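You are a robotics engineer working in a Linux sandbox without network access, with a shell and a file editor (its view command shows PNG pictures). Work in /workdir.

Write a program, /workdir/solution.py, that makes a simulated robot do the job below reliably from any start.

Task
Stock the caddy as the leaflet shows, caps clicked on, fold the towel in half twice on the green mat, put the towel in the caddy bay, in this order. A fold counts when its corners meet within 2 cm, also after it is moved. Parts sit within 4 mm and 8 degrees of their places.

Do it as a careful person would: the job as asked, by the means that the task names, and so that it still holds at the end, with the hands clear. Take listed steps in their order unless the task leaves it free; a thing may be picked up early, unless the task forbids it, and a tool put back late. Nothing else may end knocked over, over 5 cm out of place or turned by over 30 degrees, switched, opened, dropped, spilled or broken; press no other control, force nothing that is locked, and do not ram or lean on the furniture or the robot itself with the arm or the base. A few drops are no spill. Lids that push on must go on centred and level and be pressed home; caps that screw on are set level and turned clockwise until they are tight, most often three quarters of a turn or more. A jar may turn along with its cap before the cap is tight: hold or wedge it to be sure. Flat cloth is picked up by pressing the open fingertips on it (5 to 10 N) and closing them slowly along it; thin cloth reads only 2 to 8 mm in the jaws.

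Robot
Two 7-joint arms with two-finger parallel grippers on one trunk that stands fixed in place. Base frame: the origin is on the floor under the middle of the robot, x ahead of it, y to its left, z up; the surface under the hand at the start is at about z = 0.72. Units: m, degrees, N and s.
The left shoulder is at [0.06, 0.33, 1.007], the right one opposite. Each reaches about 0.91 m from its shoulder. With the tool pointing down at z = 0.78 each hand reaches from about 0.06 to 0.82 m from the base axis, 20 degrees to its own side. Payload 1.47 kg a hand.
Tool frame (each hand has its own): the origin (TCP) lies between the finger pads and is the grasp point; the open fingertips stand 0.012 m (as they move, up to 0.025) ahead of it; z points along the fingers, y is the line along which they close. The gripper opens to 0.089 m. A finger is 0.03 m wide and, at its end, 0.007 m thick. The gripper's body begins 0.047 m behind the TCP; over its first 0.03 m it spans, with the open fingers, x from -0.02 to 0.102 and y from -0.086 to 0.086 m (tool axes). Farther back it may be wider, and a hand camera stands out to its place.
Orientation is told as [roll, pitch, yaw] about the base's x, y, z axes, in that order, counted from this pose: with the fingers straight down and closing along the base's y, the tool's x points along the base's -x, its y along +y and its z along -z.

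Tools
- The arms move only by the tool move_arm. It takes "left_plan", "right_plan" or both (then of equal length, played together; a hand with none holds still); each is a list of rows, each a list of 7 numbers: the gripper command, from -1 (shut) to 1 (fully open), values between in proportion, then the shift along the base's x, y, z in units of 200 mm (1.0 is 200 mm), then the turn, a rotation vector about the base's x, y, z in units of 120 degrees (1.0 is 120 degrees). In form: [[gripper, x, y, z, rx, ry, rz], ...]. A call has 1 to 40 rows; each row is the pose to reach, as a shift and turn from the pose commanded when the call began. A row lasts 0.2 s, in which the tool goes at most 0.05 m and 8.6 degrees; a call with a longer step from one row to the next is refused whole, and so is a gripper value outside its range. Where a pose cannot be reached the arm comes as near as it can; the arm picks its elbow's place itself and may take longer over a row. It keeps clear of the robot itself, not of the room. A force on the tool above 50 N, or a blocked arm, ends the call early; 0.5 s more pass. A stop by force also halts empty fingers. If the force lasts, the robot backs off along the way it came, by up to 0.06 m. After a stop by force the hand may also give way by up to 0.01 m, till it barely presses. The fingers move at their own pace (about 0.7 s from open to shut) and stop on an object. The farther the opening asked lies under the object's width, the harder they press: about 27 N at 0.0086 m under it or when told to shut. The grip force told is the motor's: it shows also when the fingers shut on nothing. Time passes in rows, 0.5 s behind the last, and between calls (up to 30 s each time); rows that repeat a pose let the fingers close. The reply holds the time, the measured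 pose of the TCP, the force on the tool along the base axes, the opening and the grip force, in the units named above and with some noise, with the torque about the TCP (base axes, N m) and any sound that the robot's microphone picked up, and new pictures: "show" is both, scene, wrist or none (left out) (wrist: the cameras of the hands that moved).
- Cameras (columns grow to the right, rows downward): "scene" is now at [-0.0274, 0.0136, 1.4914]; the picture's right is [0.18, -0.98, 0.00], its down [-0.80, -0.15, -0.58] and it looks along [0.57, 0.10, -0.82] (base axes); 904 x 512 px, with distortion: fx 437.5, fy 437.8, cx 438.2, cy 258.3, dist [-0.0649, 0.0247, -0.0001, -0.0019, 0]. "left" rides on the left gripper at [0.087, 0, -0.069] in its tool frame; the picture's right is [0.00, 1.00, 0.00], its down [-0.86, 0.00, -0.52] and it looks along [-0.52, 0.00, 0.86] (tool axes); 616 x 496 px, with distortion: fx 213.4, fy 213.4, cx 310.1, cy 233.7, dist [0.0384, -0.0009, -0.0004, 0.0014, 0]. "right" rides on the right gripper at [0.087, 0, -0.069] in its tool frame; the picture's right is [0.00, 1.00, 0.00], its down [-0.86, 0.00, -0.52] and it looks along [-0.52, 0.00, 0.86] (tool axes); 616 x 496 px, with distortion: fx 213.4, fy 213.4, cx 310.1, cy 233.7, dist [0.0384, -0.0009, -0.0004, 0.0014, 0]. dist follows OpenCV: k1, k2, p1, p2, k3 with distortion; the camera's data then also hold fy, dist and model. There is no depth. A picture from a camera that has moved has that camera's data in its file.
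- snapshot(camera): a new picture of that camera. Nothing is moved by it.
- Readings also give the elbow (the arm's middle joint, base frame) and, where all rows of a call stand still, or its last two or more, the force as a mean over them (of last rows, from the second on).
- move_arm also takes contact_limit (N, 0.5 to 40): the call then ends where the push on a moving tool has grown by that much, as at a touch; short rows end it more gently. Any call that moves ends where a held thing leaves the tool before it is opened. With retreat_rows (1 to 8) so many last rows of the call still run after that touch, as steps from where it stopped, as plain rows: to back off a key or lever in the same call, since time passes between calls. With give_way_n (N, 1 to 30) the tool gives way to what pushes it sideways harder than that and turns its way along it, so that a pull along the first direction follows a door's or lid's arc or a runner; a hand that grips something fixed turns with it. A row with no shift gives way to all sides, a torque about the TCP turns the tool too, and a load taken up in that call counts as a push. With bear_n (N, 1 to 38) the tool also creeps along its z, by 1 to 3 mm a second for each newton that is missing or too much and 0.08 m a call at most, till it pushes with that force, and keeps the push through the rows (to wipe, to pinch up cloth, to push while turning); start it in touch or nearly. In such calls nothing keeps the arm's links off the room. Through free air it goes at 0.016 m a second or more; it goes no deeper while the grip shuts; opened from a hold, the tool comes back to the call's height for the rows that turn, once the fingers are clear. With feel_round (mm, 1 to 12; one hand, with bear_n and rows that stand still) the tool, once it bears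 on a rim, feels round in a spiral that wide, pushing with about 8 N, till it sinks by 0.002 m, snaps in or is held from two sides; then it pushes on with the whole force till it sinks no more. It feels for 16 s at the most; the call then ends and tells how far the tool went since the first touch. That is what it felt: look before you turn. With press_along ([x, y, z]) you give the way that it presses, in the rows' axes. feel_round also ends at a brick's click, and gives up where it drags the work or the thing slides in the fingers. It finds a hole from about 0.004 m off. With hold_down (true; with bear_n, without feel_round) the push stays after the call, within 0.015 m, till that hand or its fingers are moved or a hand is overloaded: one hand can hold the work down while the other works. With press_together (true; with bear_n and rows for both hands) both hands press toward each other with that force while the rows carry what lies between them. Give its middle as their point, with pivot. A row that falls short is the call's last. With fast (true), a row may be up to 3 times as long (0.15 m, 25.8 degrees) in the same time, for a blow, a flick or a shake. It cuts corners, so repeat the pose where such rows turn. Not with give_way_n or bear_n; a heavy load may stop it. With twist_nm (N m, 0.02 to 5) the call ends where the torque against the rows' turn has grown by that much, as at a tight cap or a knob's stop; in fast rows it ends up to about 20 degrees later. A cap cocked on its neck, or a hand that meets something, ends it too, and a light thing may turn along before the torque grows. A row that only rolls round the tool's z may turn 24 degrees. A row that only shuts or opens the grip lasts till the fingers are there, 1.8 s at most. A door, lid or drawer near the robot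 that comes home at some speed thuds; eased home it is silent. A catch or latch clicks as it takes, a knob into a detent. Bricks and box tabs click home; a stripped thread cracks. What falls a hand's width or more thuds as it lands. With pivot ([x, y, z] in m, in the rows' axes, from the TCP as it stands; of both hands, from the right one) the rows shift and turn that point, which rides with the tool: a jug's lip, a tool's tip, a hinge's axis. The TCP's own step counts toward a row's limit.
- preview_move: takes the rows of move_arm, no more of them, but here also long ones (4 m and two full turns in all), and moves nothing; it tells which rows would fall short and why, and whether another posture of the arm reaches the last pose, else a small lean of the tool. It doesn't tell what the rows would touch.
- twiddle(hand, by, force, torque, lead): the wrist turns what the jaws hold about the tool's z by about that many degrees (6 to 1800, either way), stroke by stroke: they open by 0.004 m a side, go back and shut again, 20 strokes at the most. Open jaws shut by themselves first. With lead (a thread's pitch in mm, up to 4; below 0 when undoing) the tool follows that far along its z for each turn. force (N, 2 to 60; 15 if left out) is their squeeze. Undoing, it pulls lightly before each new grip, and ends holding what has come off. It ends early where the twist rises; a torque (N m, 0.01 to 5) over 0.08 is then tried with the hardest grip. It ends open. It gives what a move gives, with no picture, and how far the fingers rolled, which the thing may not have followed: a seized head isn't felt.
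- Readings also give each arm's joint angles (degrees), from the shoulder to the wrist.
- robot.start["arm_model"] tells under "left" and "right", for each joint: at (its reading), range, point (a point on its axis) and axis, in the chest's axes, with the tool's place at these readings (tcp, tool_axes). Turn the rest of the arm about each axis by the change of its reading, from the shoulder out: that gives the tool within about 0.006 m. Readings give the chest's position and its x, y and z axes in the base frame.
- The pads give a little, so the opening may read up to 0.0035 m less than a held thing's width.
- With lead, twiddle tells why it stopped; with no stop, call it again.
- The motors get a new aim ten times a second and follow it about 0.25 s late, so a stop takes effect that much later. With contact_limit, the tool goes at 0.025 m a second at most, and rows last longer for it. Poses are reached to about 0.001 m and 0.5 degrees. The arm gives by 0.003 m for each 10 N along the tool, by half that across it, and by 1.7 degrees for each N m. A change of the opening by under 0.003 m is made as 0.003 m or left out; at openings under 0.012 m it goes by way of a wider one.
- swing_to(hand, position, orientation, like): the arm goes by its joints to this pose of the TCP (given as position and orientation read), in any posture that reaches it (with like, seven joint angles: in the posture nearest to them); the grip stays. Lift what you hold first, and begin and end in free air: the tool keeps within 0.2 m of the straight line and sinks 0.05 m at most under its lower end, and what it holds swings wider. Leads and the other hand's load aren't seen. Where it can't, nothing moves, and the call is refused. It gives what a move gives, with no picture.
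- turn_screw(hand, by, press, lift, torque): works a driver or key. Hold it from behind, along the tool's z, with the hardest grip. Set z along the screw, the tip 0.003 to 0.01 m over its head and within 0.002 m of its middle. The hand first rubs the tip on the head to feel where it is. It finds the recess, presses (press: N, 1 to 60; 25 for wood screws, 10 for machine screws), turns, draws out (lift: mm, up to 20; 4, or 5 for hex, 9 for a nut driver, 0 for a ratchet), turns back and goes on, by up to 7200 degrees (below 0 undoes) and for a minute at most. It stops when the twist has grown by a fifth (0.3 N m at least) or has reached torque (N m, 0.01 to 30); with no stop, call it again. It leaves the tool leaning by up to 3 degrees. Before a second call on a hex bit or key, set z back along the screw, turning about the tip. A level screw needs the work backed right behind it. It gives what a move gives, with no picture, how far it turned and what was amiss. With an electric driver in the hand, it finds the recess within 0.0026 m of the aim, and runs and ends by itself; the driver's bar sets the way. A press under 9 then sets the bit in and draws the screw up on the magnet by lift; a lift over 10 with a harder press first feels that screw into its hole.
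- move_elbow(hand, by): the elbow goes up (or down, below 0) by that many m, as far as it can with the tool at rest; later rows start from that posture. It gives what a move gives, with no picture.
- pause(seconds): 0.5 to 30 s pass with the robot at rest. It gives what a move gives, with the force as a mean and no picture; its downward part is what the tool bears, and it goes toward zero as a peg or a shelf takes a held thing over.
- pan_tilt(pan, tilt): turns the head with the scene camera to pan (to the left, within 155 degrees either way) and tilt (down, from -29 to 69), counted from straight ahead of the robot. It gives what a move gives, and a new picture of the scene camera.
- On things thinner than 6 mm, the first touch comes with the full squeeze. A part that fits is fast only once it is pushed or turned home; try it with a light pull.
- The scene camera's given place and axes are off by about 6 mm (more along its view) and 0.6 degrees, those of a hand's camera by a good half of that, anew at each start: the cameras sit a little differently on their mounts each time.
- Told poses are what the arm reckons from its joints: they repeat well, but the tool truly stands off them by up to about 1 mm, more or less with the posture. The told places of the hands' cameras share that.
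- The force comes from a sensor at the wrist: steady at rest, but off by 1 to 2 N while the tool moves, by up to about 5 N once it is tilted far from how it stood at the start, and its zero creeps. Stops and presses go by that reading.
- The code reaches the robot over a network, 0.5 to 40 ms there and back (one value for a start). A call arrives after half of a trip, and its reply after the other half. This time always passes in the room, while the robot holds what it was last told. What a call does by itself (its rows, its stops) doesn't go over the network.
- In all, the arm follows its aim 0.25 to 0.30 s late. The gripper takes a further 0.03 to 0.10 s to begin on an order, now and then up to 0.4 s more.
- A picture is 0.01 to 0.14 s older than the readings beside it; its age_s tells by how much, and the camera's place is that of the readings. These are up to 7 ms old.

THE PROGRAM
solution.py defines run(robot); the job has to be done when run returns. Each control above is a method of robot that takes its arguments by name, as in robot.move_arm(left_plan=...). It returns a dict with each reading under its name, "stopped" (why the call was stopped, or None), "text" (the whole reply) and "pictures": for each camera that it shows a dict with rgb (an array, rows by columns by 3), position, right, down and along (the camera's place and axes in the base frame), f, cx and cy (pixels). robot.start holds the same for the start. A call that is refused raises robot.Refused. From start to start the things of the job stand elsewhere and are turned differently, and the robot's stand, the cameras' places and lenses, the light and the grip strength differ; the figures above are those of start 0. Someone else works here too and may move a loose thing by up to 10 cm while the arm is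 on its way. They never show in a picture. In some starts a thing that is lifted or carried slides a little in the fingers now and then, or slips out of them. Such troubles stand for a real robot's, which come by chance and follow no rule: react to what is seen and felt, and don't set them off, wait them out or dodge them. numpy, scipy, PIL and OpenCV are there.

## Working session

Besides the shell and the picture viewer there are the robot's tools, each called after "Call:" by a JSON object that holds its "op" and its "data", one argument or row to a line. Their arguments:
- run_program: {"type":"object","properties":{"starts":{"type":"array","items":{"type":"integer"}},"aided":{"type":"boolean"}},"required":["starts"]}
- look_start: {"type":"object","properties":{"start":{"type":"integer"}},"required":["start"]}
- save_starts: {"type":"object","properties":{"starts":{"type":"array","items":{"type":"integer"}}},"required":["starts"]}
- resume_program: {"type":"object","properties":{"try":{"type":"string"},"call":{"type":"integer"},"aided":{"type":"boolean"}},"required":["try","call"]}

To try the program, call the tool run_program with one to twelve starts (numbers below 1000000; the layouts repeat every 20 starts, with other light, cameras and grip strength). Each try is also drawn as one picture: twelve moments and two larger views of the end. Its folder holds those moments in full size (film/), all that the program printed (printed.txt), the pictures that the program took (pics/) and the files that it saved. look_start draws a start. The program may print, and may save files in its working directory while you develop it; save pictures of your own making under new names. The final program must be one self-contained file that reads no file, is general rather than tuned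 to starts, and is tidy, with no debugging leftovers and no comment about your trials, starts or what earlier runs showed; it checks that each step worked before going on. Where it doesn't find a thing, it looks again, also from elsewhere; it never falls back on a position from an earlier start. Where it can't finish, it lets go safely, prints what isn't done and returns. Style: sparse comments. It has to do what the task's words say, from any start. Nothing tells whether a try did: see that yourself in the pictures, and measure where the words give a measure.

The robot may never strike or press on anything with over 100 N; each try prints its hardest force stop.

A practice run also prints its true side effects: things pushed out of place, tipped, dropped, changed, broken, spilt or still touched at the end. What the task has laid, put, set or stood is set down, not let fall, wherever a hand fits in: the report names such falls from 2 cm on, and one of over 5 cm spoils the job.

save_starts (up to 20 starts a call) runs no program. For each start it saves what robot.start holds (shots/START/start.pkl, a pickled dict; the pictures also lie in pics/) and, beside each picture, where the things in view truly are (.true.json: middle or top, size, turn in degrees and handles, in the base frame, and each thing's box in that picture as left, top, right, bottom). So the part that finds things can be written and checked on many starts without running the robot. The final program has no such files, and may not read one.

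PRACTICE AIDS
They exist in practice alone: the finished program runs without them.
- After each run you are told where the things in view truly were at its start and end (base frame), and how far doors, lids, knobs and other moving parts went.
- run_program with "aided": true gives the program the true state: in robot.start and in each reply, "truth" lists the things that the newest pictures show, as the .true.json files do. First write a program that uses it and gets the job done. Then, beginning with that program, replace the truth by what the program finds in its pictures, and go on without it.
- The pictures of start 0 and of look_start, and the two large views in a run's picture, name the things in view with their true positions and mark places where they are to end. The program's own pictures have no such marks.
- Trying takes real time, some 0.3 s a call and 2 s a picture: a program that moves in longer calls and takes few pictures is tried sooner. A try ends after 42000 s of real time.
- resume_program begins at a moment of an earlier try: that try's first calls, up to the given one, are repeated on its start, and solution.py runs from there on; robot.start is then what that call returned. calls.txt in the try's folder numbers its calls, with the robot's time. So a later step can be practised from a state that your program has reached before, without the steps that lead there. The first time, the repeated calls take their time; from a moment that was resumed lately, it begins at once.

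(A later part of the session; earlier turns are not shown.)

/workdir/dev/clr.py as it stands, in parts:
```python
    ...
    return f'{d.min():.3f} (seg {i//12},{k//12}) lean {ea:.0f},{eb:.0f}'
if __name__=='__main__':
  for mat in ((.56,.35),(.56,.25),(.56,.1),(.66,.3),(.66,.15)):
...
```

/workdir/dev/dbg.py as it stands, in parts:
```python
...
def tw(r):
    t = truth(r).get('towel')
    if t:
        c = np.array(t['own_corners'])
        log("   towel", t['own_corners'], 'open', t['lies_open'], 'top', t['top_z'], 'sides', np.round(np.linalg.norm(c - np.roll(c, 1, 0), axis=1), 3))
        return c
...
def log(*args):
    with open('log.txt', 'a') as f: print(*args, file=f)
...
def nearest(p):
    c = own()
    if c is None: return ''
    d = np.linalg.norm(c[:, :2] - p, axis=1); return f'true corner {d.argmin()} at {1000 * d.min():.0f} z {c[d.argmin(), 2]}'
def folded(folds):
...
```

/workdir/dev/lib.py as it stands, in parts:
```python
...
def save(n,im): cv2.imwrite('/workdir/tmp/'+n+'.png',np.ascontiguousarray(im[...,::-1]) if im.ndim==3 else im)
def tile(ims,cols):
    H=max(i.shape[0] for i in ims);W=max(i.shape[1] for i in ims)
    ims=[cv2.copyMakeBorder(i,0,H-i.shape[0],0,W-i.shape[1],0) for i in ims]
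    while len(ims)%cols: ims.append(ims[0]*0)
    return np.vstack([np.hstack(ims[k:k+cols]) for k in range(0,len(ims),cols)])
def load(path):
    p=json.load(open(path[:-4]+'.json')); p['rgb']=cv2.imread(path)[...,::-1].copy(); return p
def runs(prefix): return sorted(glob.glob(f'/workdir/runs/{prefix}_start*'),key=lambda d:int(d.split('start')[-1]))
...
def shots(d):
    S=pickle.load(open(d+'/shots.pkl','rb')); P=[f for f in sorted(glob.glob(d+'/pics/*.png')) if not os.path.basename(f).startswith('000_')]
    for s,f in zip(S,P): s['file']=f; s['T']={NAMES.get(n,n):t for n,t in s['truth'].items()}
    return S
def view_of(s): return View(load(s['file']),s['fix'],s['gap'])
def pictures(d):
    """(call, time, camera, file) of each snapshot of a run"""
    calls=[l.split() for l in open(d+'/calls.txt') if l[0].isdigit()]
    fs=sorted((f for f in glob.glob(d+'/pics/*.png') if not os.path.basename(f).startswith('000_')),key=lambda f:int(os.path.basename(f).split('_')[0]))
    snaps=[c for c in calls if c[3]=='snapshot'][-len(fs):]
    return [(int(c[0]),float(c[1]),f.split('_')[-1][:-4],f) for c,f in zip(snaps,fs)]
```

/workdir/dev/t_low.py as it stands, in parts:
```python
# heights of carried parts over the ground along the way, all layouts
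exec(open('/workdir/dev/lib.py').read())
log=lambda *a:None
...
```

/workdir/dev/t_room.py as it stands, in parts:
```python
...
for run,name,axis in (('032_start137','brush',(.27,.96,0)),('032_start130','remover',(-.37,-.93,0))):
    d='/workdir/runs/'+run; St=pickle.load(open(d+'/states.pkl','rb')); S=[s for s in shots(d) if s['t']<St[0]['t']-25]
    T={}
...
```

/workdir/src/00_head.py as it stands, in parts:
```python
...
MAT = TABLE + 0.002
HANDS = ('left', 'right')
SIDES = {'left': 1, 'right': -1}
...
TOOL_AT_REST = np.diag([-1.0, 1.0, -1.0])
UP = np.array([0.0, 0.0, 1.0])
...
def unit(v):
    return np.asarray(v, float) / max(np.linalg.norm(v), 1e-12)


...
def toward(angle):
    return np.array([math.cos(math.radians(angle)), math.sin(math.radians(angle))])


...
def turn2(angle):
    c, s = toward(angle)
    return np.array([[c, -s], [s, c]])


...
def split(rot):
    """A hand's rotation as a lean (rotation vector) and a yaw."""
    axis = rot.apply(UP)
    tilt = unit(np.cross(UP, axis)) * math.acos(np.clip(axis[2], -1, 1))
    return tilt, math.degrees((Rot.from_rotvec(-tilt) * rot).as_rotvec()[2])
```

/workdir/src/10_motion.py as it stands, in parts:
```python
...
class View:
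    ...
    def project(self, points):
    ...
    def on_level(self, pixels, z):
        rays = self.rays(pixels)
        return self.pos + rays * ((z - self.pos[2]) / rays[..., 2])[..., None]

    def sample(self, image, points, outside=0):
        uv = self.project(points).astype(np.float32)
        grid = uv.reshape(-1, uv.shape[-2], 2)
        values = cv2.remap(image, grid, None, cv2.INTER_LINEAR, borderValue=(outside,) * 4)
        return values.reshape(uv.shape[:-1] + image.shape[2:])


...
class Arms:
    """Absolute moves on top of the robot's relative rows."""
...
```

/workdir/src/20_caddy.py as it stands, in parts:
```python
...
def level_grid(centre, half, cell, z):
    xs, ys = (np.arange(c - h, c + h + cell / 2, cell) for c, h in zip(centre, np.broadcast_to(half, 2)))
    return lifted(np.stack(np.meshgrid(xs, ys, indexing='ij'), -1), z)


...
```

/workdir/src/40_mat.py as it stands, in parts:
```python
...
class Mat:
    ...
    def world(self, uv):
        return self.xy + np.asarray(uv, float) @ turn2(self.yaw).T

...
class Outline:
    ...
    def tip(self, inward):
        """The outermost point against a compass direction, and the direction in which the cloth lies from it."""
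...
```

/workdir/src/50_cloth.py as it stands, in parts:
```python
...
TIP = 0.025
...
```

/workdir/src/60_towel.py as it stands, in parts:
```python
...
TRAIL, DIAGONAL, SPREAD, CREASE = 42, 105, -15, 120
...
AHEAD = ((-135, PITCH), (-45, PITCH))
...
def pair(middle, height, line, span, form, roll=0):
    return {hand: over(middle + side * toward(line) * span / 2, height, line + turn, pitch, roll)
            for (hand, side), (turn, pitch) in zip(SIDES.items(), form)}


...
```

```bash
cd /workdir && for s in 211 214 217 215 205 206; do echo "=== $s"; sed -n '/^STOCKED/,$p' runs/035_start$s/log.txt | grep -v "^   towel\|^mat\|pinch\|MOVED\|held thing left" | sed -e 's/true \[\[.*\]\] open/open/' -e 's/quad \[\[.*\]\] sides/sides/' -e 's/scoop left \[.*true corner/sL/' -e 's/scoop right \[.*true corner/sR/' -e 's/true corner/c/g' | cut -c1-200 | awk '/sL|sR|tail|span/{printf "%s;", $0; next}{print}' | tr -s ' '; done; grep -h -B3 "MISSED.*did not get" runs/035_start200/log.txt | cut -c1-200; tail -8 runs/035_start200/calls.txt | cut -c1-200
```

```text
=== 211
STOCKED 335.0
STEP 365.2 folds 0
 open 0.27 top 0.778 DIST [34, 114, 122, 143, 186, 211]
 sides [0.226 0.14 0.182 0.203] skew 0.077 gaps [0.016 0.051 0.01 0.042] filled 0.899
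 sL 3 at 26 z 0.723; tail 0.396 45 c 1 at 4 z 0.723; sL 1 at 1 z 0.723; tail 0.39 61 c 3 at 10 z 0.726; sL 3 at 6 z 0.726; tail 0.397 52 c 1 at 4 z 0.723; sL 1 at 2 z 0.723; tail 0.416 31 c 3 at 2 z 0.723; sR 3 at 1 z 0.723; span 0.43 [0.002, 0.0024]; seams {'left': 6, 'right': 9} right ['c 2 at 4 z 0.724', 'c 0 at 5 z 0.725']
 sR 0 at 3 z 0.73; span 0.232 [0.002, 0.0027];STEP 573.2 folds 0
 open 0.93 top 0.743 DIST [274, 299, 344, 346, 441, 456]
 sides [0.343 0.269 0.341 0.301] skew 0.014 gaps [0.01 0. 0.009 0.011] filled 0.992
 span 0.253 [0.0024, 0.002];STEP 606.6 folds 1
 open 0.52 top 0.737 DIST [11, 31, 287, 296, 298, 308]
 sides [0.296 0.173 0.302 0.177] skew 0.010 gaps [0.004 0.005 0.011 0.004] filled 1.018
placed mean [0.509 0.345 0.743] rel [[17, -20, 18], [-10, 31, -12], [-10, 18, -17], [2, -29, 11]] max xy 61 3d 65 open 0.28 top 0.766 o 0.004 0.0016
combed mean [0.498 0.36 0.734] rel [[13, -8, -1], [2, 16, -3], [2, 3, -8], [-16, -12, 11]] max xy 33 3d 36 open 0.28 top 0.75 o 0.04 0.0396
STEP 651.0 folds 2
 open 0.28 top 0.75 DIST [14, 14, 25, 25, 32, 32]
 sides [0.15 0.184 0.161 0.173] skew 0.025 gaps [0.005 0.004 0.006 0.002] filled 1.046
hang mean [ 0.566 -0.122 0.751] rel [[-14, 58, 46], [2, 57, -5], [37, -39, -25], [-25, -75, -16]] max xy 135 3d 147 open 0.11 top 0.917 o 0.0092 0.004
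laid mean [ 0.572 -0.122 0.733] rel [[7, 58, -1], [-9, 54, 2], [37, -40, -7], [-35, -72, 5]] max xy 137 3d 137 open 0.23 top 0.797 o 0.0092 0.004
combed mean [ 0.572 -0.122 0.733] rel [[8, 59, -1], [-9, 55, 2], [37, -40, -7], [-35, -73, 5]] max xy 139 3d 139 open 0.26 top 0.786 o 0.03 0.03
END 696.6
 open 0.26 top 0.786 DIST [18, 80, 103, 106, 131, 139]
=== 214
STOCKED 314.2
STEP 342.6 folds 0
 open 0.29 top 0.778 DIST [41, 119, 138, 174, 234, 235]
 sides [0.201 0.177 0.195 0.212] skew 0.091 gaps [0.068 0.019 0.016 0.024] filled 0.852
 sL 3 at 1 z 0.723; tail 0.406 40 c 1 at 4 z 0.725; sL 1 at 0 z 0.725; tail 0.417 38 c 3 at 3 z 0.723; sR 3 at 1 z 0.723; span 0.437 [0.0025, 0.0025]; seams {'left': 11, 'right': 22} right ['c 2 at 5 z 0.728', 'c 0 at 3 z 0.723']
 sR 0 at 2 z 0.723; span 0.231 [0.0025, 0.0028];STEP 465.3 folds 0
 open 0.9 top 0.745 DIST [266, 299, 329, 336, 428, 444]
 sides [0.345 0.268 0.321 0.299] skew 0.022 gaps [0.012 0.004 0.002 0.008] filled 0.983
 span 0.257 [0.0025, 0.002];STEP 504.5 folds 1
 open 0.5 top 0.745 DIST [3, 5, 296, 296, 298, 299]
 sides [0.296 0.16 0.298 0.18 ] skew 0.009 gaps [0.007 0.001 0.001 0.006] filled 1.022
placed mean [0.556 0.292 0.739] rel [[3, -29, 11], [-8, 26, -15], [-9, 27, -12], [13, -22, 17]] max xy 57 3d 62 open 0.24 top 0.769 o 0.0064 0.0025
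combed mean [0.54 0.321 0.73 ] rel [[-10, 2, 8], [8, -4, -7], [8, -2, -5], [-6, 4, 5]] max xy 19 3d 24 open 0.26 top 0.746 o 0.0403 0.0395
STEP 549.8 folds 2
 open 0.26 top 0.745 DIST [3, 7, 18, 20, 24, 25]
 sides [0.152 0.18 0.142 0.17 ] skew 0.015 gaps [0.018 0.005 0.001 0.001] filled 1.029
hang mean [ 0.61 -0.155 0.775] rel [[-8, 0, 5], [10, -1, -1], [8, -1, -3], [-9, 3, 0]] max xy 19 3d 19 open 0.07 top 0.922 o 0.0067 0.0115
laid mean [ 0.614 -0.148 0.732] rel [[-5, 1, 6], [10, -2, -6], [0, -3, -4], [-6, 4, 4]] max xy 17 3d 20 open 0.22 top 0.772 o 0.0053 0.0115
combed mean [ 0.613 -0.149 0.732] rel [[-5, 0, 6], [10, -1, -6], [1, -3, -5], [-6, 3, 4]] max xy 16 3d 19 open 0.26 top 0.759 o 0.03 0.0297
END 595.5
 open 0.26 top 0.759 DIST [4, 9, 13, 13, 19, 19]
=== 217
STOCKED 290.4
STEP 319.8 folds 0
 open 0.3 top 0.776 DIST [27, 120, 137, 173, 212, 235]
 sides [0.155 0.166 0.213 0.188] skew 0.042 gaps [0.018 0.008 0.039 0.022] filled 0.959
 sL 3 at 11 z 0.723; tail 0.408 39 c 1 at 4 z 0.726; sL 1 at 1 z 0.726; tail 0.408 28 c 3 at 4 z 0.724; sL 3 at 1 z 0.724; tail 0.409 54 c 1 at 5 z 0.723; sL 1 at 2 z 0.723; tail 0.412 31 c 3 at 4 z 0.723; sR 3 at 1 z 0.723; span 0.438 [0.0024, 0.0024]; seams {'left': 11, 'right': 30} right ['c 2 at 3 z 0.723', 'c 0 at 3 z 0.723']
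 sR 0 at 3 z 0.723; span 0.228 [0.0024, 0.0028];STEP 512.2 folds 0
 open 0.9 top 0.74 DIST [266, 292, 334, 348, 436, 444]
 sides [0.343 0.265 0.331 0.297] skew 0.026 gaps [0.007 0.003 0.001 0.025] filled 0.981
 span 0.251 [0.002, 0.0024];STEP 546.6 folds 1
 open 0.52 top 0.74 DIST [36, 45, 265, 294, 295, 321]
 sides [0.294 0.155 0.312 0.19 ] skew 0.014 gaps [0.007 0.001 0.013 0.031] filled 1.005
placed mean [0.524 0.236 0.744] rel [[22, -24, 2], [-31, 31, -18], [13, 21, -21], [-5, -26, 38]] max xy 76 3d 84 open 0.28 top 0.782 o 0.0104 0.0032
combed mean [0.517 0.256 0.728] rel [[22, -20, -1], [-24, 12, -3], [20, 2, -6], [-18, 7, 8]] max xy 55 3d 56 open 0.28 top 0.745 o 0.0405 0.0405
STEP 591.4 folds 2
 open 0.28 top 0.744 DIST [10, 22, 39, 45, 48, 56]
 sides [0.152 0.168 0.158 0.187] skew 0.003 gaps [0.009 0.01 0.001 0.019] filled 1.015
hang mean [ 0.553 -0.16 0.785] rel [[-18, 10, 41], [29, -16, -42], [12, 17, 11], [-22, -13, -9]] max xy 54 3d 99 open 0.09 top 0.922 o 0.0052 0.0041
laid mean [ 0.579 -0.16 0.73 ] rel [[17, 13, 7], [0, -16, -3], [15, 15, -4], [-30, -13, 2]] max xy 54 3d 54 open 0.2 top 0.771 o 0.0052 0.0043
combed mean [ 0.578 -0.16 0.73 ] rel [[13, 14, 7], [1, -16, -3], [15, 16, -4], [-30, -13, 2]] max xy 54 3d 54 open 0.23 top 0.754 o 0.03 0.0304
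END 629.3
 open 0.23 top 0.754 DIST [11, 32, 34, 35, 51, 54]
=== 215
STOCKED 360.7
STEP 392.0 folds 0
 open 0.25 top 0.783 DIST [79, 103, 106, 119, 124, 157]
 sides [0.159 0.209 0.135 0.185] skew 0.002 gaps [0.007 0.015 0.027 0.009] filled 0.936
 sL 0 at 92 z 0.723; tail 0.264 68 c 1 at 4 z 0.728; sL 1 at 3 z 0.728; tail 0.396 36 c 3 at 5 z 0.727; sL 3 at 2 z 0.727; tail 0.425 36 c 1 at 3 z 0.726; sR 1 at 4 z 0.726; span 0.44 [0.0019, 0.0019]; seams {'left': 8, 'right': 14} right ['c 0 at 3 z 0.723', 'c 2 at 4 z 0.723']
 sR 2 at 3 z 0.723; span 0.245 [0.0019, 0.0019];STEP 560.2 folds 0
 open 0.84 top 0.761 DIST [273, 275, 289, 347, 408, 429]
 sides [0.354 0.274 0.327 0.254] skew 0.021 gaps [0.007 0.012 0.001 0.019] filled 0.981
 sL 2 at 2 z 0.723; tail 0.417 50 c 0 at 3 z 0.723; sL 0 at 2 z 0.723; tail 0.426 53 c 2 at 7 z 0.723; sR 2 at 6 z 0.723; span 0.44 [0.0023, 0.0019]; seams {'left': 54, 'right': 60} right ['c 3 at 9 z 0.73', 'c 1 at 38 z 0.747']
 sR 1 at 13 z 0.745;MISSED 659.4 the towel is not where it was
STEP 680.7 folds 0
 open 0.2 top 0.778 DIST [47, 71, 117, 192, 193, 217]
 sides [0.107 0.157 0.24 0.142] skew 0.027 gaps [0. 0.024 0.052 0. ] filled 0.884
FAILED time
END 680.7
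 open 0.2 top 0.778 DIST [47, 71, 117, 192, 193, 217]
=== 205
STOCKED 280.2
STEP 311.1 folds 0
 open 0.32 top 0.778 DIST [36, 124, 147, 198, 245, 259]
 sides [0.288 0.146 0.216 0.203] skew 0.091 gaps [0.016 0.065 0.012 0.036] filled 0.894
 sL 3 at 1 z 0.723; tail 0.406 41 c 1 at 5 z 0.726; sL 1 at 1 z 0.726; tail 0.407 23 c 3 at 2 z 0.723; sL 3 at 1 z 0.723; tail 0.411 48 c 1 at 5 z 0.726; sR 1 at 2 z 0.726; span 0.434 [0.0023, 0.0021]; seams {'left': 16, 'right': 8} left ['c 0 at 23 z 0.741', 'c 2 at 5 z 0.723']
 sL 0 at 10 z 0.744; span 0.24 [0.0031, 0.0021];STEP 467.2 folds 0
 open 0.45 top 0.749 DIST [8, 279, 283, 290, 291, 420]
 sides [0.241 0.243 0.183 0.186] skew 0.124 gaps [0.004 0.005 0.001 0.012] filled 1.198
 sL 1 at 3 z 0.733; tail 0.4 24 c 3 at 3 z 0.723; sL 3 at 1 z 0.723; tail 0.398 32 c 1 at 7 z 0.725; sL 1 at 3 z 0.725; tail 0.407 22 c 3 at 4 z 0.723; sL 3 at 1 z 0.723; tail 0.408 42 c 1 at 7 z 0.726;MISSED 588.5 no corner of the towel came free
STEP 594.2 folds 0
 open 0.5 top 0.756 DIST [75, 164, 214, 234, 299, 448]
 sides [0.119 0.393 0.258 0.367] skew 0.157 gaps [0.003 0.005 0.141 0.015] filled 0.857
FAILED time
END 594.2
 open 0.5 top 0.756 DIST [75, 164, 214, 234, 299, 448]
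=== 206
STOCKED 416.0
STEP 444.9 folds 0
 open 0.29 top 0.779 DIST [73, 103, 147, 149, 215, 223]
 sides [0.155 0.163 0.235 0.209] skew 0.044 gaps [0.016 0.003 0.034 0.041] filled 0.903
 sL 3 at 28 z 0.723; tail 0.376 39 c 1 at 4 z 0.724; sL 1 at 2 z 0.724; tail 0.393 70 c 3 at 10 z 0.737; sL 3 at 11 z 0.737; tail 0.386 5 c 1 at 17 z 0.738; sL 1 at 6 z 0.737; tail 0.407 47 c 3 at 10 z 0.733;MISSED 575.8 no corner of the towel came free
STEP 579.7 folds 0
 open 0.38 top 0.764 DIST [74, 162, 228, 230, 304, 444]
 sides [0.09 0.273 0.191 0.384] skew 0.011 gaps [0.013 0.012 0.058 0.021] filled 0.977
 sL 1 at 9 z 0.732; tail 0.409 37 c 3 at 7 z 0.733; sL 3 at 1 z 0.733; tail 0.407 22 c 1 at 5 z 0.723; sL 1 at 3 z 0.723; tail 0.402 47 c 3 at 6 z 0.73; sL 3 at 0 z 0.73; tail 0.406 31 c 1 at 5 z 0.726;MISSED 716.2 no corner of the towel came free
STEP 720.8 folds 0
 open 0.44 top 0.758 DIST [15, 162, 173, 274, 286, 446]
 sides [0.318 0.254 0.376 0.099] skew 0.171 gaps [0.008 0.023 0.135 0.006] filled 0.862
FAILED time
END 720.8
 open 0.44 top 0.758 DIST [15, 162, 173, 274, 286, 446]
   pinch 529.4 {'left': 0.0068, 'right': 0.0072}
placed mean [0.521 0.496 0.739] rel [[-15, 26, -15], [17, -25, 21], [13, -21, 11], [-16, 20, -16]] max xy 59 3d 69 open 0.24 top 0.771 o 0.0068 0.0072
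combed mean [0.506 0.524 0.732] rel [[1, -1, -8], [-1, 10, 4], [2, -3, 12], [0, -7, -9]] max xy 17 3d 21 open 0.27 top 0.744 o 0.0396 0.0404
MISSED 545.5 a hand did not get there
297 541.4 s move_arm
298 544.3 s move_arm
299 545.5 s move_arm
300 547.3 s move_arm
301 550.8 s swing_to
302 552.7 s swing_to
303 552.7 s snapshot
304 552.8 s snapshot
```

```bash
cd /workdir/dev && cat > t35.py <<'EOF'
exec(open('/workdir/dev/lib.py').read())
# top-down views of the towel at each STEP after the first, and the end
def ortho(s,c,half=.16,z=MAT+.004,px=200):
    v=view_of(s); g=level_grid(c,half,2*half/px,z)[::-1,::-1]
    im=v.sample(v.rgb,g).copy(); t=s['T'].get('towel')
    if t:
        for k,p in enumerate(t['own_corners']):
            q=v.on_level(v.project(np.array(p)),z); u=(int(px/2-(q[1]-c[1])/half*px/2),int(px/2-(q[0]-c[0])/half*px/2))
            cv2.circle(im,u,2,[(255,0,0),(0,0,255),(255,0,255),(0,0,0)][k],-1)
    return im
if __name__=='__main__' and len(sys.argv)>1:
    ims=[]
    for d in runs(sys.argv[1]):
        if len(sys.argv)>2 and d.split('start')[-1] not in sys.argv[2].split(','): continue
        S=pickle.load(open(d+'/shots.pkl','rb')); P=pictures(d)
        # match by order of Arms.look calls: use times
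        files={}
        for c,t,cam,f in P: files.setdefault((round(t,1),cam),f)
        ST=pickle.load(open(d+'/states.pkl','rb')); sc=[s for s in S if s['camera']=='scene']
        fs=[(t,f) for c,t,cam,f in P if cam=='scene']
        row=[]
        for t in [x['t'] for x in ST[1:]]+[sc[-1]['t']]:
            s=min(sc,key=lambda s:abs(s['t']-t)); s['T']=s['truth']; s['file']=min(fs,key=lambda x:abs(x[0]-t))[1]
            if 'towel' not in s['T']: continue
            im=ortho(s,np.array(s['T']['towel']['centre'][:2]),.24 if not row else .17); cv2.putText(im,d[-3:]+' %d'%t,(2,12),0,.4,(0,0,0),1); row.append(im)
        ims+=(row+[row[0]*0]*4)[:4]
    save('a',tile(ims,8))
EOF
python3 t35.py 035 200,201,202,204,208,210,211,214,217,215
```

```text
(no output)
```

View /workdir/tmp/a.png

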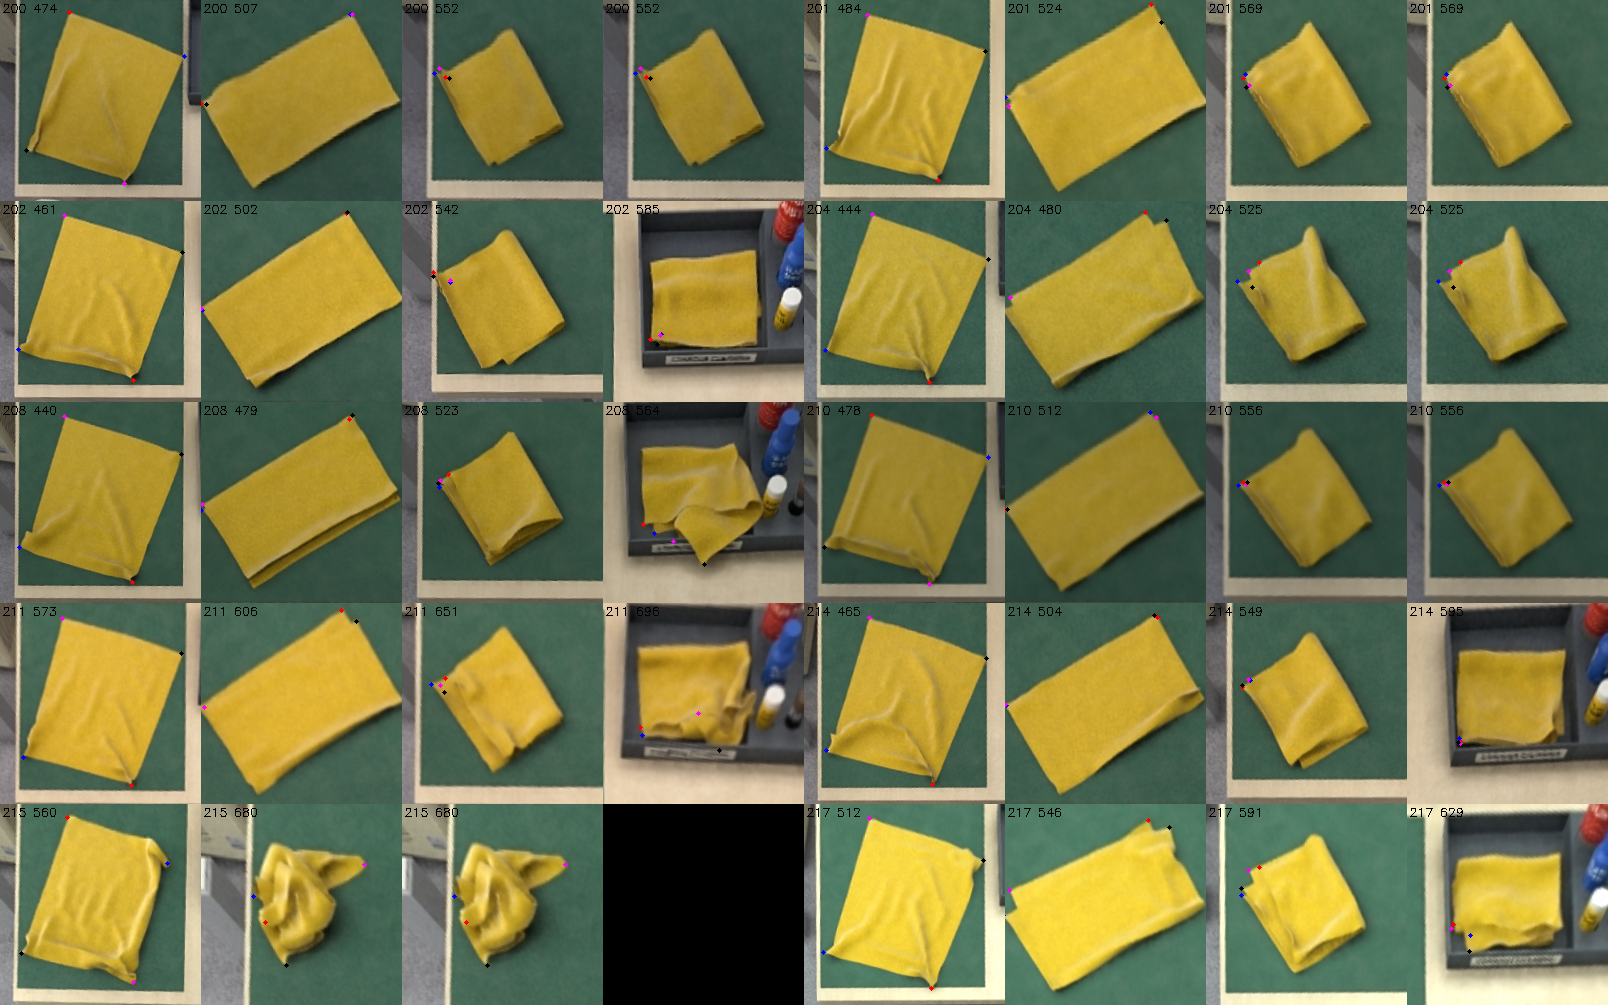

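```bash
cd /workdir/dev && cat > t35b.py <<'EOF'
exec(open('/workdir/dev/lib.py').read())
ims=[]
for d in runs('035'):
    n=d[-3:]
    if n not in '200 202 208 210 214 211'.split(): continue
    ST=pickle.load(open(d+'/states.pkl','rb')); t1=[x['t'] for x in ST if x['folds']==1][0]
    P=[(t,f) for c,t,cam,f in pictures(d) if cam=='right' and t>t1][:2]
    for t,f in P:
        im=load(f)['rgb'][120:496,90:530]; im=cv2.resize(im,(400,342)); cv2.putText(im,f'{n} {t}',(2,12),0,.5,(0,0,0),1); ims.append(im)
save('a',tile(ims,4))
EOF
python3 t35b.py
```

```text
(no output)
```

View /workdir/tmp/a.png

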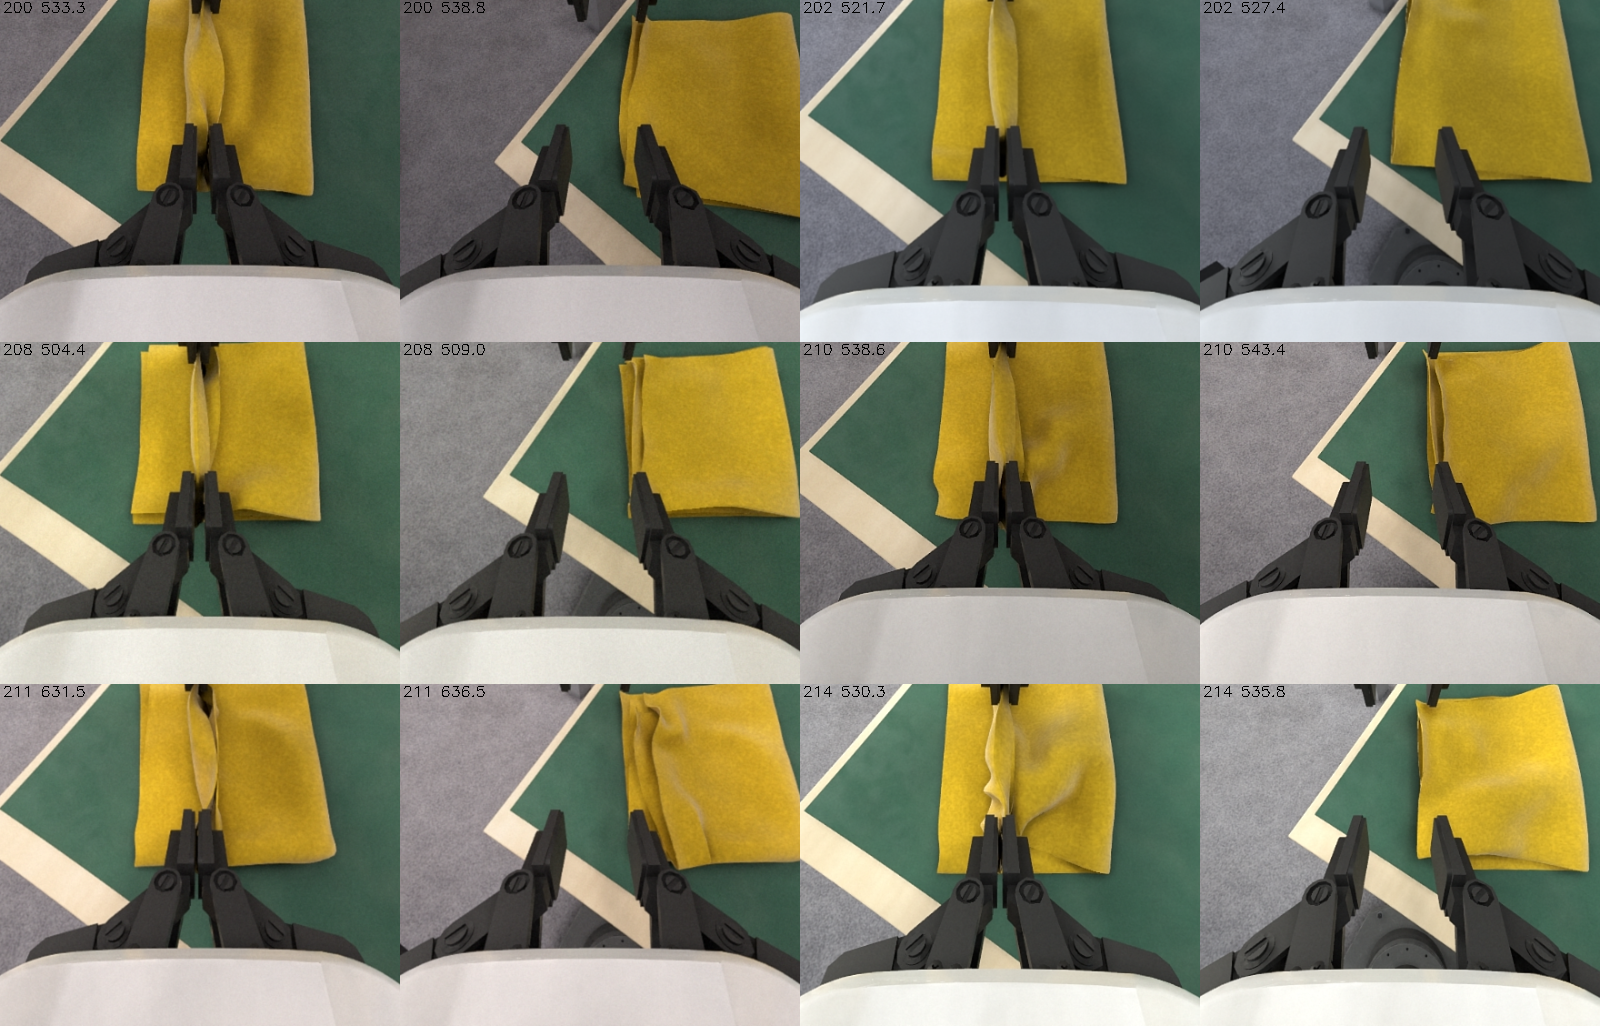

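```bash
cd /workdir/dev && cat > t35c.py <<'EOF'
exec(open('/workdir/dev/lib.py').read())
# where scooped corners lie after lay_out, relative to the fingertips at release; and in the jaws while hanging
for d in runs('035'):
    L=open(d+'/log.txt').read().split('\n'); mat=pickle.load(open(d+'/states.pkl','rb'))[0]['mat']; m=Mat(*mat)
    for i,l in enumerate(L):
        if l.startswith('STEP') and 'folds 0' in l and L[i-2].strip().startswith('span'):
            span=float(L[i-2].split()[1])-.003; c=np.array(eval(L[i+1].split('true ')[1].split(' open')[0]))
            st=pair(m.world([-.165,.045]),.01,SPREAD+90,span,AHEAD); out=[]
            for h,(tip,nose,*_) in st.items():
                k=np.linalg.norm(c[:,:2]-tip[:2],axis=1).argmin(); e=(c[k,:2]-tip[:2])@turn2(nose)*1000
                out.append(f"{h[0]} c{k} in {e[0]:5.0f} side {e[1]*SIDES[h]:4.0f} z {1000*(c[k,2]-MAT):3.0f}")
            print(d[-3:],out)
print('in jaws while held at the tail look')
for d in runs('035')[:12]:
    out=[]
    for s in pickle.load(open(d+'/shots.pkl','rb')):
        t=s['truth'].get('towel')
        if s['camera']=='scene' and t and 'own_corners' in t:
            pos,R=s['pose']['left']; c=(np.array(t['own_corners'])-pos)@(R@TOOL_AT_REST); c[:,2]-=TIP; k=np.linalg.norm(c,axis=1).argmin()
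            if np.linalg.norm(c[k])<.04 and pos[2]<.8: out.append(f"c{k}{(c[k]*1000).round().astype(int).tolist()}".replace(' ',''))
    print(d[-3:],*out)
EOF
python3 t35c.py
```

```text
200 ['l c3 in   -26 side    3 z   1', 'r c2 in   -34 side  -17 z  16']
201 ['l c1 in   -36 side    6 z   7', 'r c0 in   -33 side   -1 z   7']
202 ['l c1 in   -37 side   -1 z  14', 'r c0 in   -32 side   -2 z   9']
204 ['l c1 in   -33 side    4 z   2', 'r c0 in   -34 side  -15 z  12']
205 ['l c2 in   -28 side   -2 z   3', 'r c1 in   -15 side   17 z  11']
208 ['l c1 in   -34 side   16 z   1', 'r c0 in   -35 side   -3 z  10']
210 ['l c3 in   -33 side    3 z  12', 'r c2 in   -32 side  -21 z   1']
211 ['l c1 in   -37 side    3 z   1', 'r c0 in   -30 side   -8 z  14']
214 ['l c1 in   -30 side    9 z   1', 'r c0 in   -26 side  -11 z   1']
215 ['l c3 in   -29 side   -0 z   5', 'r c2 in   -21 side   -4 z   1']
217 ['l c1 in   -34 side   -1 z  15', 'r c0 in   -37 side  -13 z   0']
in jaws while held at the tail look
200 c3[-33,-2,-5] c1[-23,5,-21] c3[-25,-11,9] c3[-25,-7,13]
201 c3[-11,0,-27] c1[-27,-8,-12] c1[-27,-8,-12]
202 c3[-17,-2,13] c1[-23,5,-20] c1[-27,6,-19]
204 c3[-23,-5,8] c1[-26,-2,-7] c1[-25,-6,-9]
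205 c3[-22,0,-22] c1[-26,4,-20] c3[-19,0,-27] c3[-20,0,-26] c1[-20,0,-28] c3[-26,7,-18] c1[-32,6,-9] c3[-23,3,-22]
206 c3[-28,-7,-22] c1[-19,0,-23] c3[-22,-8,-20] c1[-29,4,-11] c1[-23,13,3] c3[-8,0,-25] c1[-14,1,-26] c3[-8,-4,-23]
208 c3[-18,0,-22] c1[-25,6,-21] c1[-25,5,-20]
210 c3[-21,-2,8] c1[-25,6,-18] c3[-16,1,-24] c3[-17,0,-24]
211 c3[-36,6,6] c1[-24,-1,-12] c3[-34,-7,-7] c1[-29,-7,-13] c1[-30,-6,-13]
214 c3[-18,1,-26] c1[-24,-8,-14] c1[-25,-8,-15]
215 c1[-24,10,-27] c3[-21,-10,-4] c3[-22,-9,-3] c2[-32,-1,-9] c0[-25,-2,-2] c0[-26,-1,-2]
217 c3[-21,-1,-14] c1[-26,1,-21] c3[-27,7,-8] c1[-24,-8,-19] c1[-21,-8,-21]
```

```bash
cd /workdir/dev && cat > t35d.py <<'EOF'
exec(open('/workdir/dev/lib.py').read())
# fold 1: pinch points against the truth, and the result in the crease's frame
for d in runs(sys.argv[1]):
    L=open(d+'/log.txt').read().split('\n'); S=pickle.load(open(d+'/shots.pkl','rb'))
    for i,l in enumerate(L):
        if l.startswith('STEP') and 'folds 1' in l:
            j=max(k for k in range(i) if L[k].startswith('STEP'))
            if 'folds 0' not in L[j]: continue
            tr=lambda k:np.array(eval(L[k+1].split('true ')[1].split(' open')[0]))
            c0,c1=tr(j),tr(i); t0=float(L[j].split()[1]); t1=float(L[i].split()[1])
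            sh=[s for s in S if t0+1<s['t']<t1 and s['camera']=='scene'][0]
            order=np.argsort(-(c0[:,:2]@toward(SPREAD))); front=sorted(order[:2],key=lambda k:-c0[k,1]); back=sorted(order[2:],key=lambda k:-c0[k,1])
            out=[]
            for h,f,b in zip(HANDS,front,back):
                pos,R=sh['pose'][h]; tip=pos-R@UP*TIP; e=unit((c0[b]-c0[f])[:2]); roll=math.degrees(math.asin((R@[0,1,0])[2])); pitch=math.degrees(math.asin((R@[1,0,0])[2]))
                res=(c1[f]-c1[b])[:2]@turn2(CREASE-90)*1000
                out.append(f"{h[0]} at {1000*(tip-c0[f])[:2]@e:.0f} len {1000*np.linalg.norm(c0[b]-c0[f]):.0f} zf {1000*(c0[f,2]-MAT):.0f} roll {roll:3.0f} pitch {pitch:3.0f} -> top-bottom out {res[0]:3.0f} left {res[1]:3.0f}")
            print(d[-3:],' | '.join(out),[l.split('pinch')[1] for l in L[j:i] if 'pinch' in l][0][6:].replace("'left'","").replace("'right'",""))
EOF
python3 t35d.py 035; grep -A3 "span 0.2[45]" ../runs/035_start20[0148]/log.txt ../runs/035_start21[17]/log.txt | grep "towel" | cut -c1-220
```

```text
200 l at 181 len 350 zf 1 roll  -0 pitch -25 -> top-bottom out   6 left   6 | r at 182 len 343 zf 1 roll   0 pitch -25 -> top-bottom out   2 left   3  {: 0.0024, : 0.0024}
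201 l at 176 len 340 zf 1 roll   0 pitch -25 -> top-bottom out -18 left   3 | r at 176 len 333 zf 1 roll  -0 pitch -25 -> top-bottom out -27 left  -1  {: 0.0014, : 0.0025}
202 l at 179 len 346 zf 1 roll  -0 pitch -25 -> top-bottom out   3 left  -2 | r at 179 len 331 zf 1 roll   0 pitch -25 -> top-bottom out  -1 left  -1  {: 0.0067, : 0.0024}
204 l at 182 len 347 zf 1 roll   0 pitch -25 -> top-bottom out  17 left -21 | r at 177 len 334 zf 0 roll   0 pitch -25 -> top-bottom out -28 left -25  {: 0.0095, : 0.0025}
208 l at 179 len 334 zf 1 roll  -0 pitch -25 -> top-bottom out   8 left  -6 | r at 177 len 333 zf 1 roll   0 pitch -25 -> top-bottom out   3 left  -7  {: 0.0027, : 0.002}
210 l at 179 len 343 zf 1 roll   0 pitch -25 -> top-bottom out   1 left   5 | r at 179 len 336 zf 2 roll   0 pitch -25 -> top-bottom out  12 left   5  {: 0.0024, : 0.0024}
211 l at 177 len 346 zf 1 roll   0 pitch -25 -> top-bottom out  -6 left -10 | r at 177 len 344 zf 1 roll  -0 pitch -25 -> top-bottom out -29 left -12  {: 0.0024, : 0.002}
214 l at 175 len 336 zf 3 roll  -0 pitch -25 -> top-bottom out   1 left   1 | r at 177 len 329 zf 1 roll   0 pitch -25 -> top-bottom out   4 left   2  {: 0.0025, : 0.0025}
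217 l at 181 len 348 zf 1 roll   0 pitch -25 -> top-bottom out  33 left -31 | r at 168 len 334 zf 1 roll  -0 pitch -25 -> top-bottom out -24 left -26  {: 0.002, : 0.0024}
../runs/035_start200/log.txt-   towel [[0.534, 0.535, 0.761], [0.693, 0.289, 0.764], [0.681, 0.289, 0.758], [0.525, 0.525, 0.762]] open 0.08 top 0.936 sides [0.013 0.293 0.013 0.283]
../runs/035_start201/log.txt-   towel [[0.755, 0.247, 0.748], [0.583, 0.477, 0.736], [0.588, 0.48, 0.768], [0.753, 0.234, 0.779]] open 0.09 top 0.933 sides [0.034 0.287 0.033 0.296]
../runs/035_start204/log.txt-   towel [[0.727, 0.25, 0.744], [0.571, 0.488, 0.774], [0.586, 0.467, 0.763], [0.746, 0.23, 0.776]] open 0.08 top 0.939 sides [0.042 0.286 0.028 0.286]
../runs/035_start208/log.txt-   towel [[0.682, 0.198, 0.765], [0.511, 0.432, 0.78], [0.522, 0.428, 0.772], [0.683, 0.184, 0.77]] open 0.08 top 0.935 sides [0.015 0.29  0.014 0.292]
../runs/035_start211/log.txt-   towel [[0.672, 0.141, 0.743], [0.524, 0.385, 0.764], [0.529, 0.38, 0.775], [0.687, 0.13, 0.776]] open 0.08 top 0.939 sides [0.038 0.286 0.013 0.296]
../runs/035_start217/log.txt-   towel [[0.683, 0.042, 0.764], [0.527, 0.286, 0.774], [0.551, 0.244, 0.747], [0.704, 0.044, 0.786]] open 0.09 top 0.94 sides [0.03  0.29  0.055 0.255]
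```

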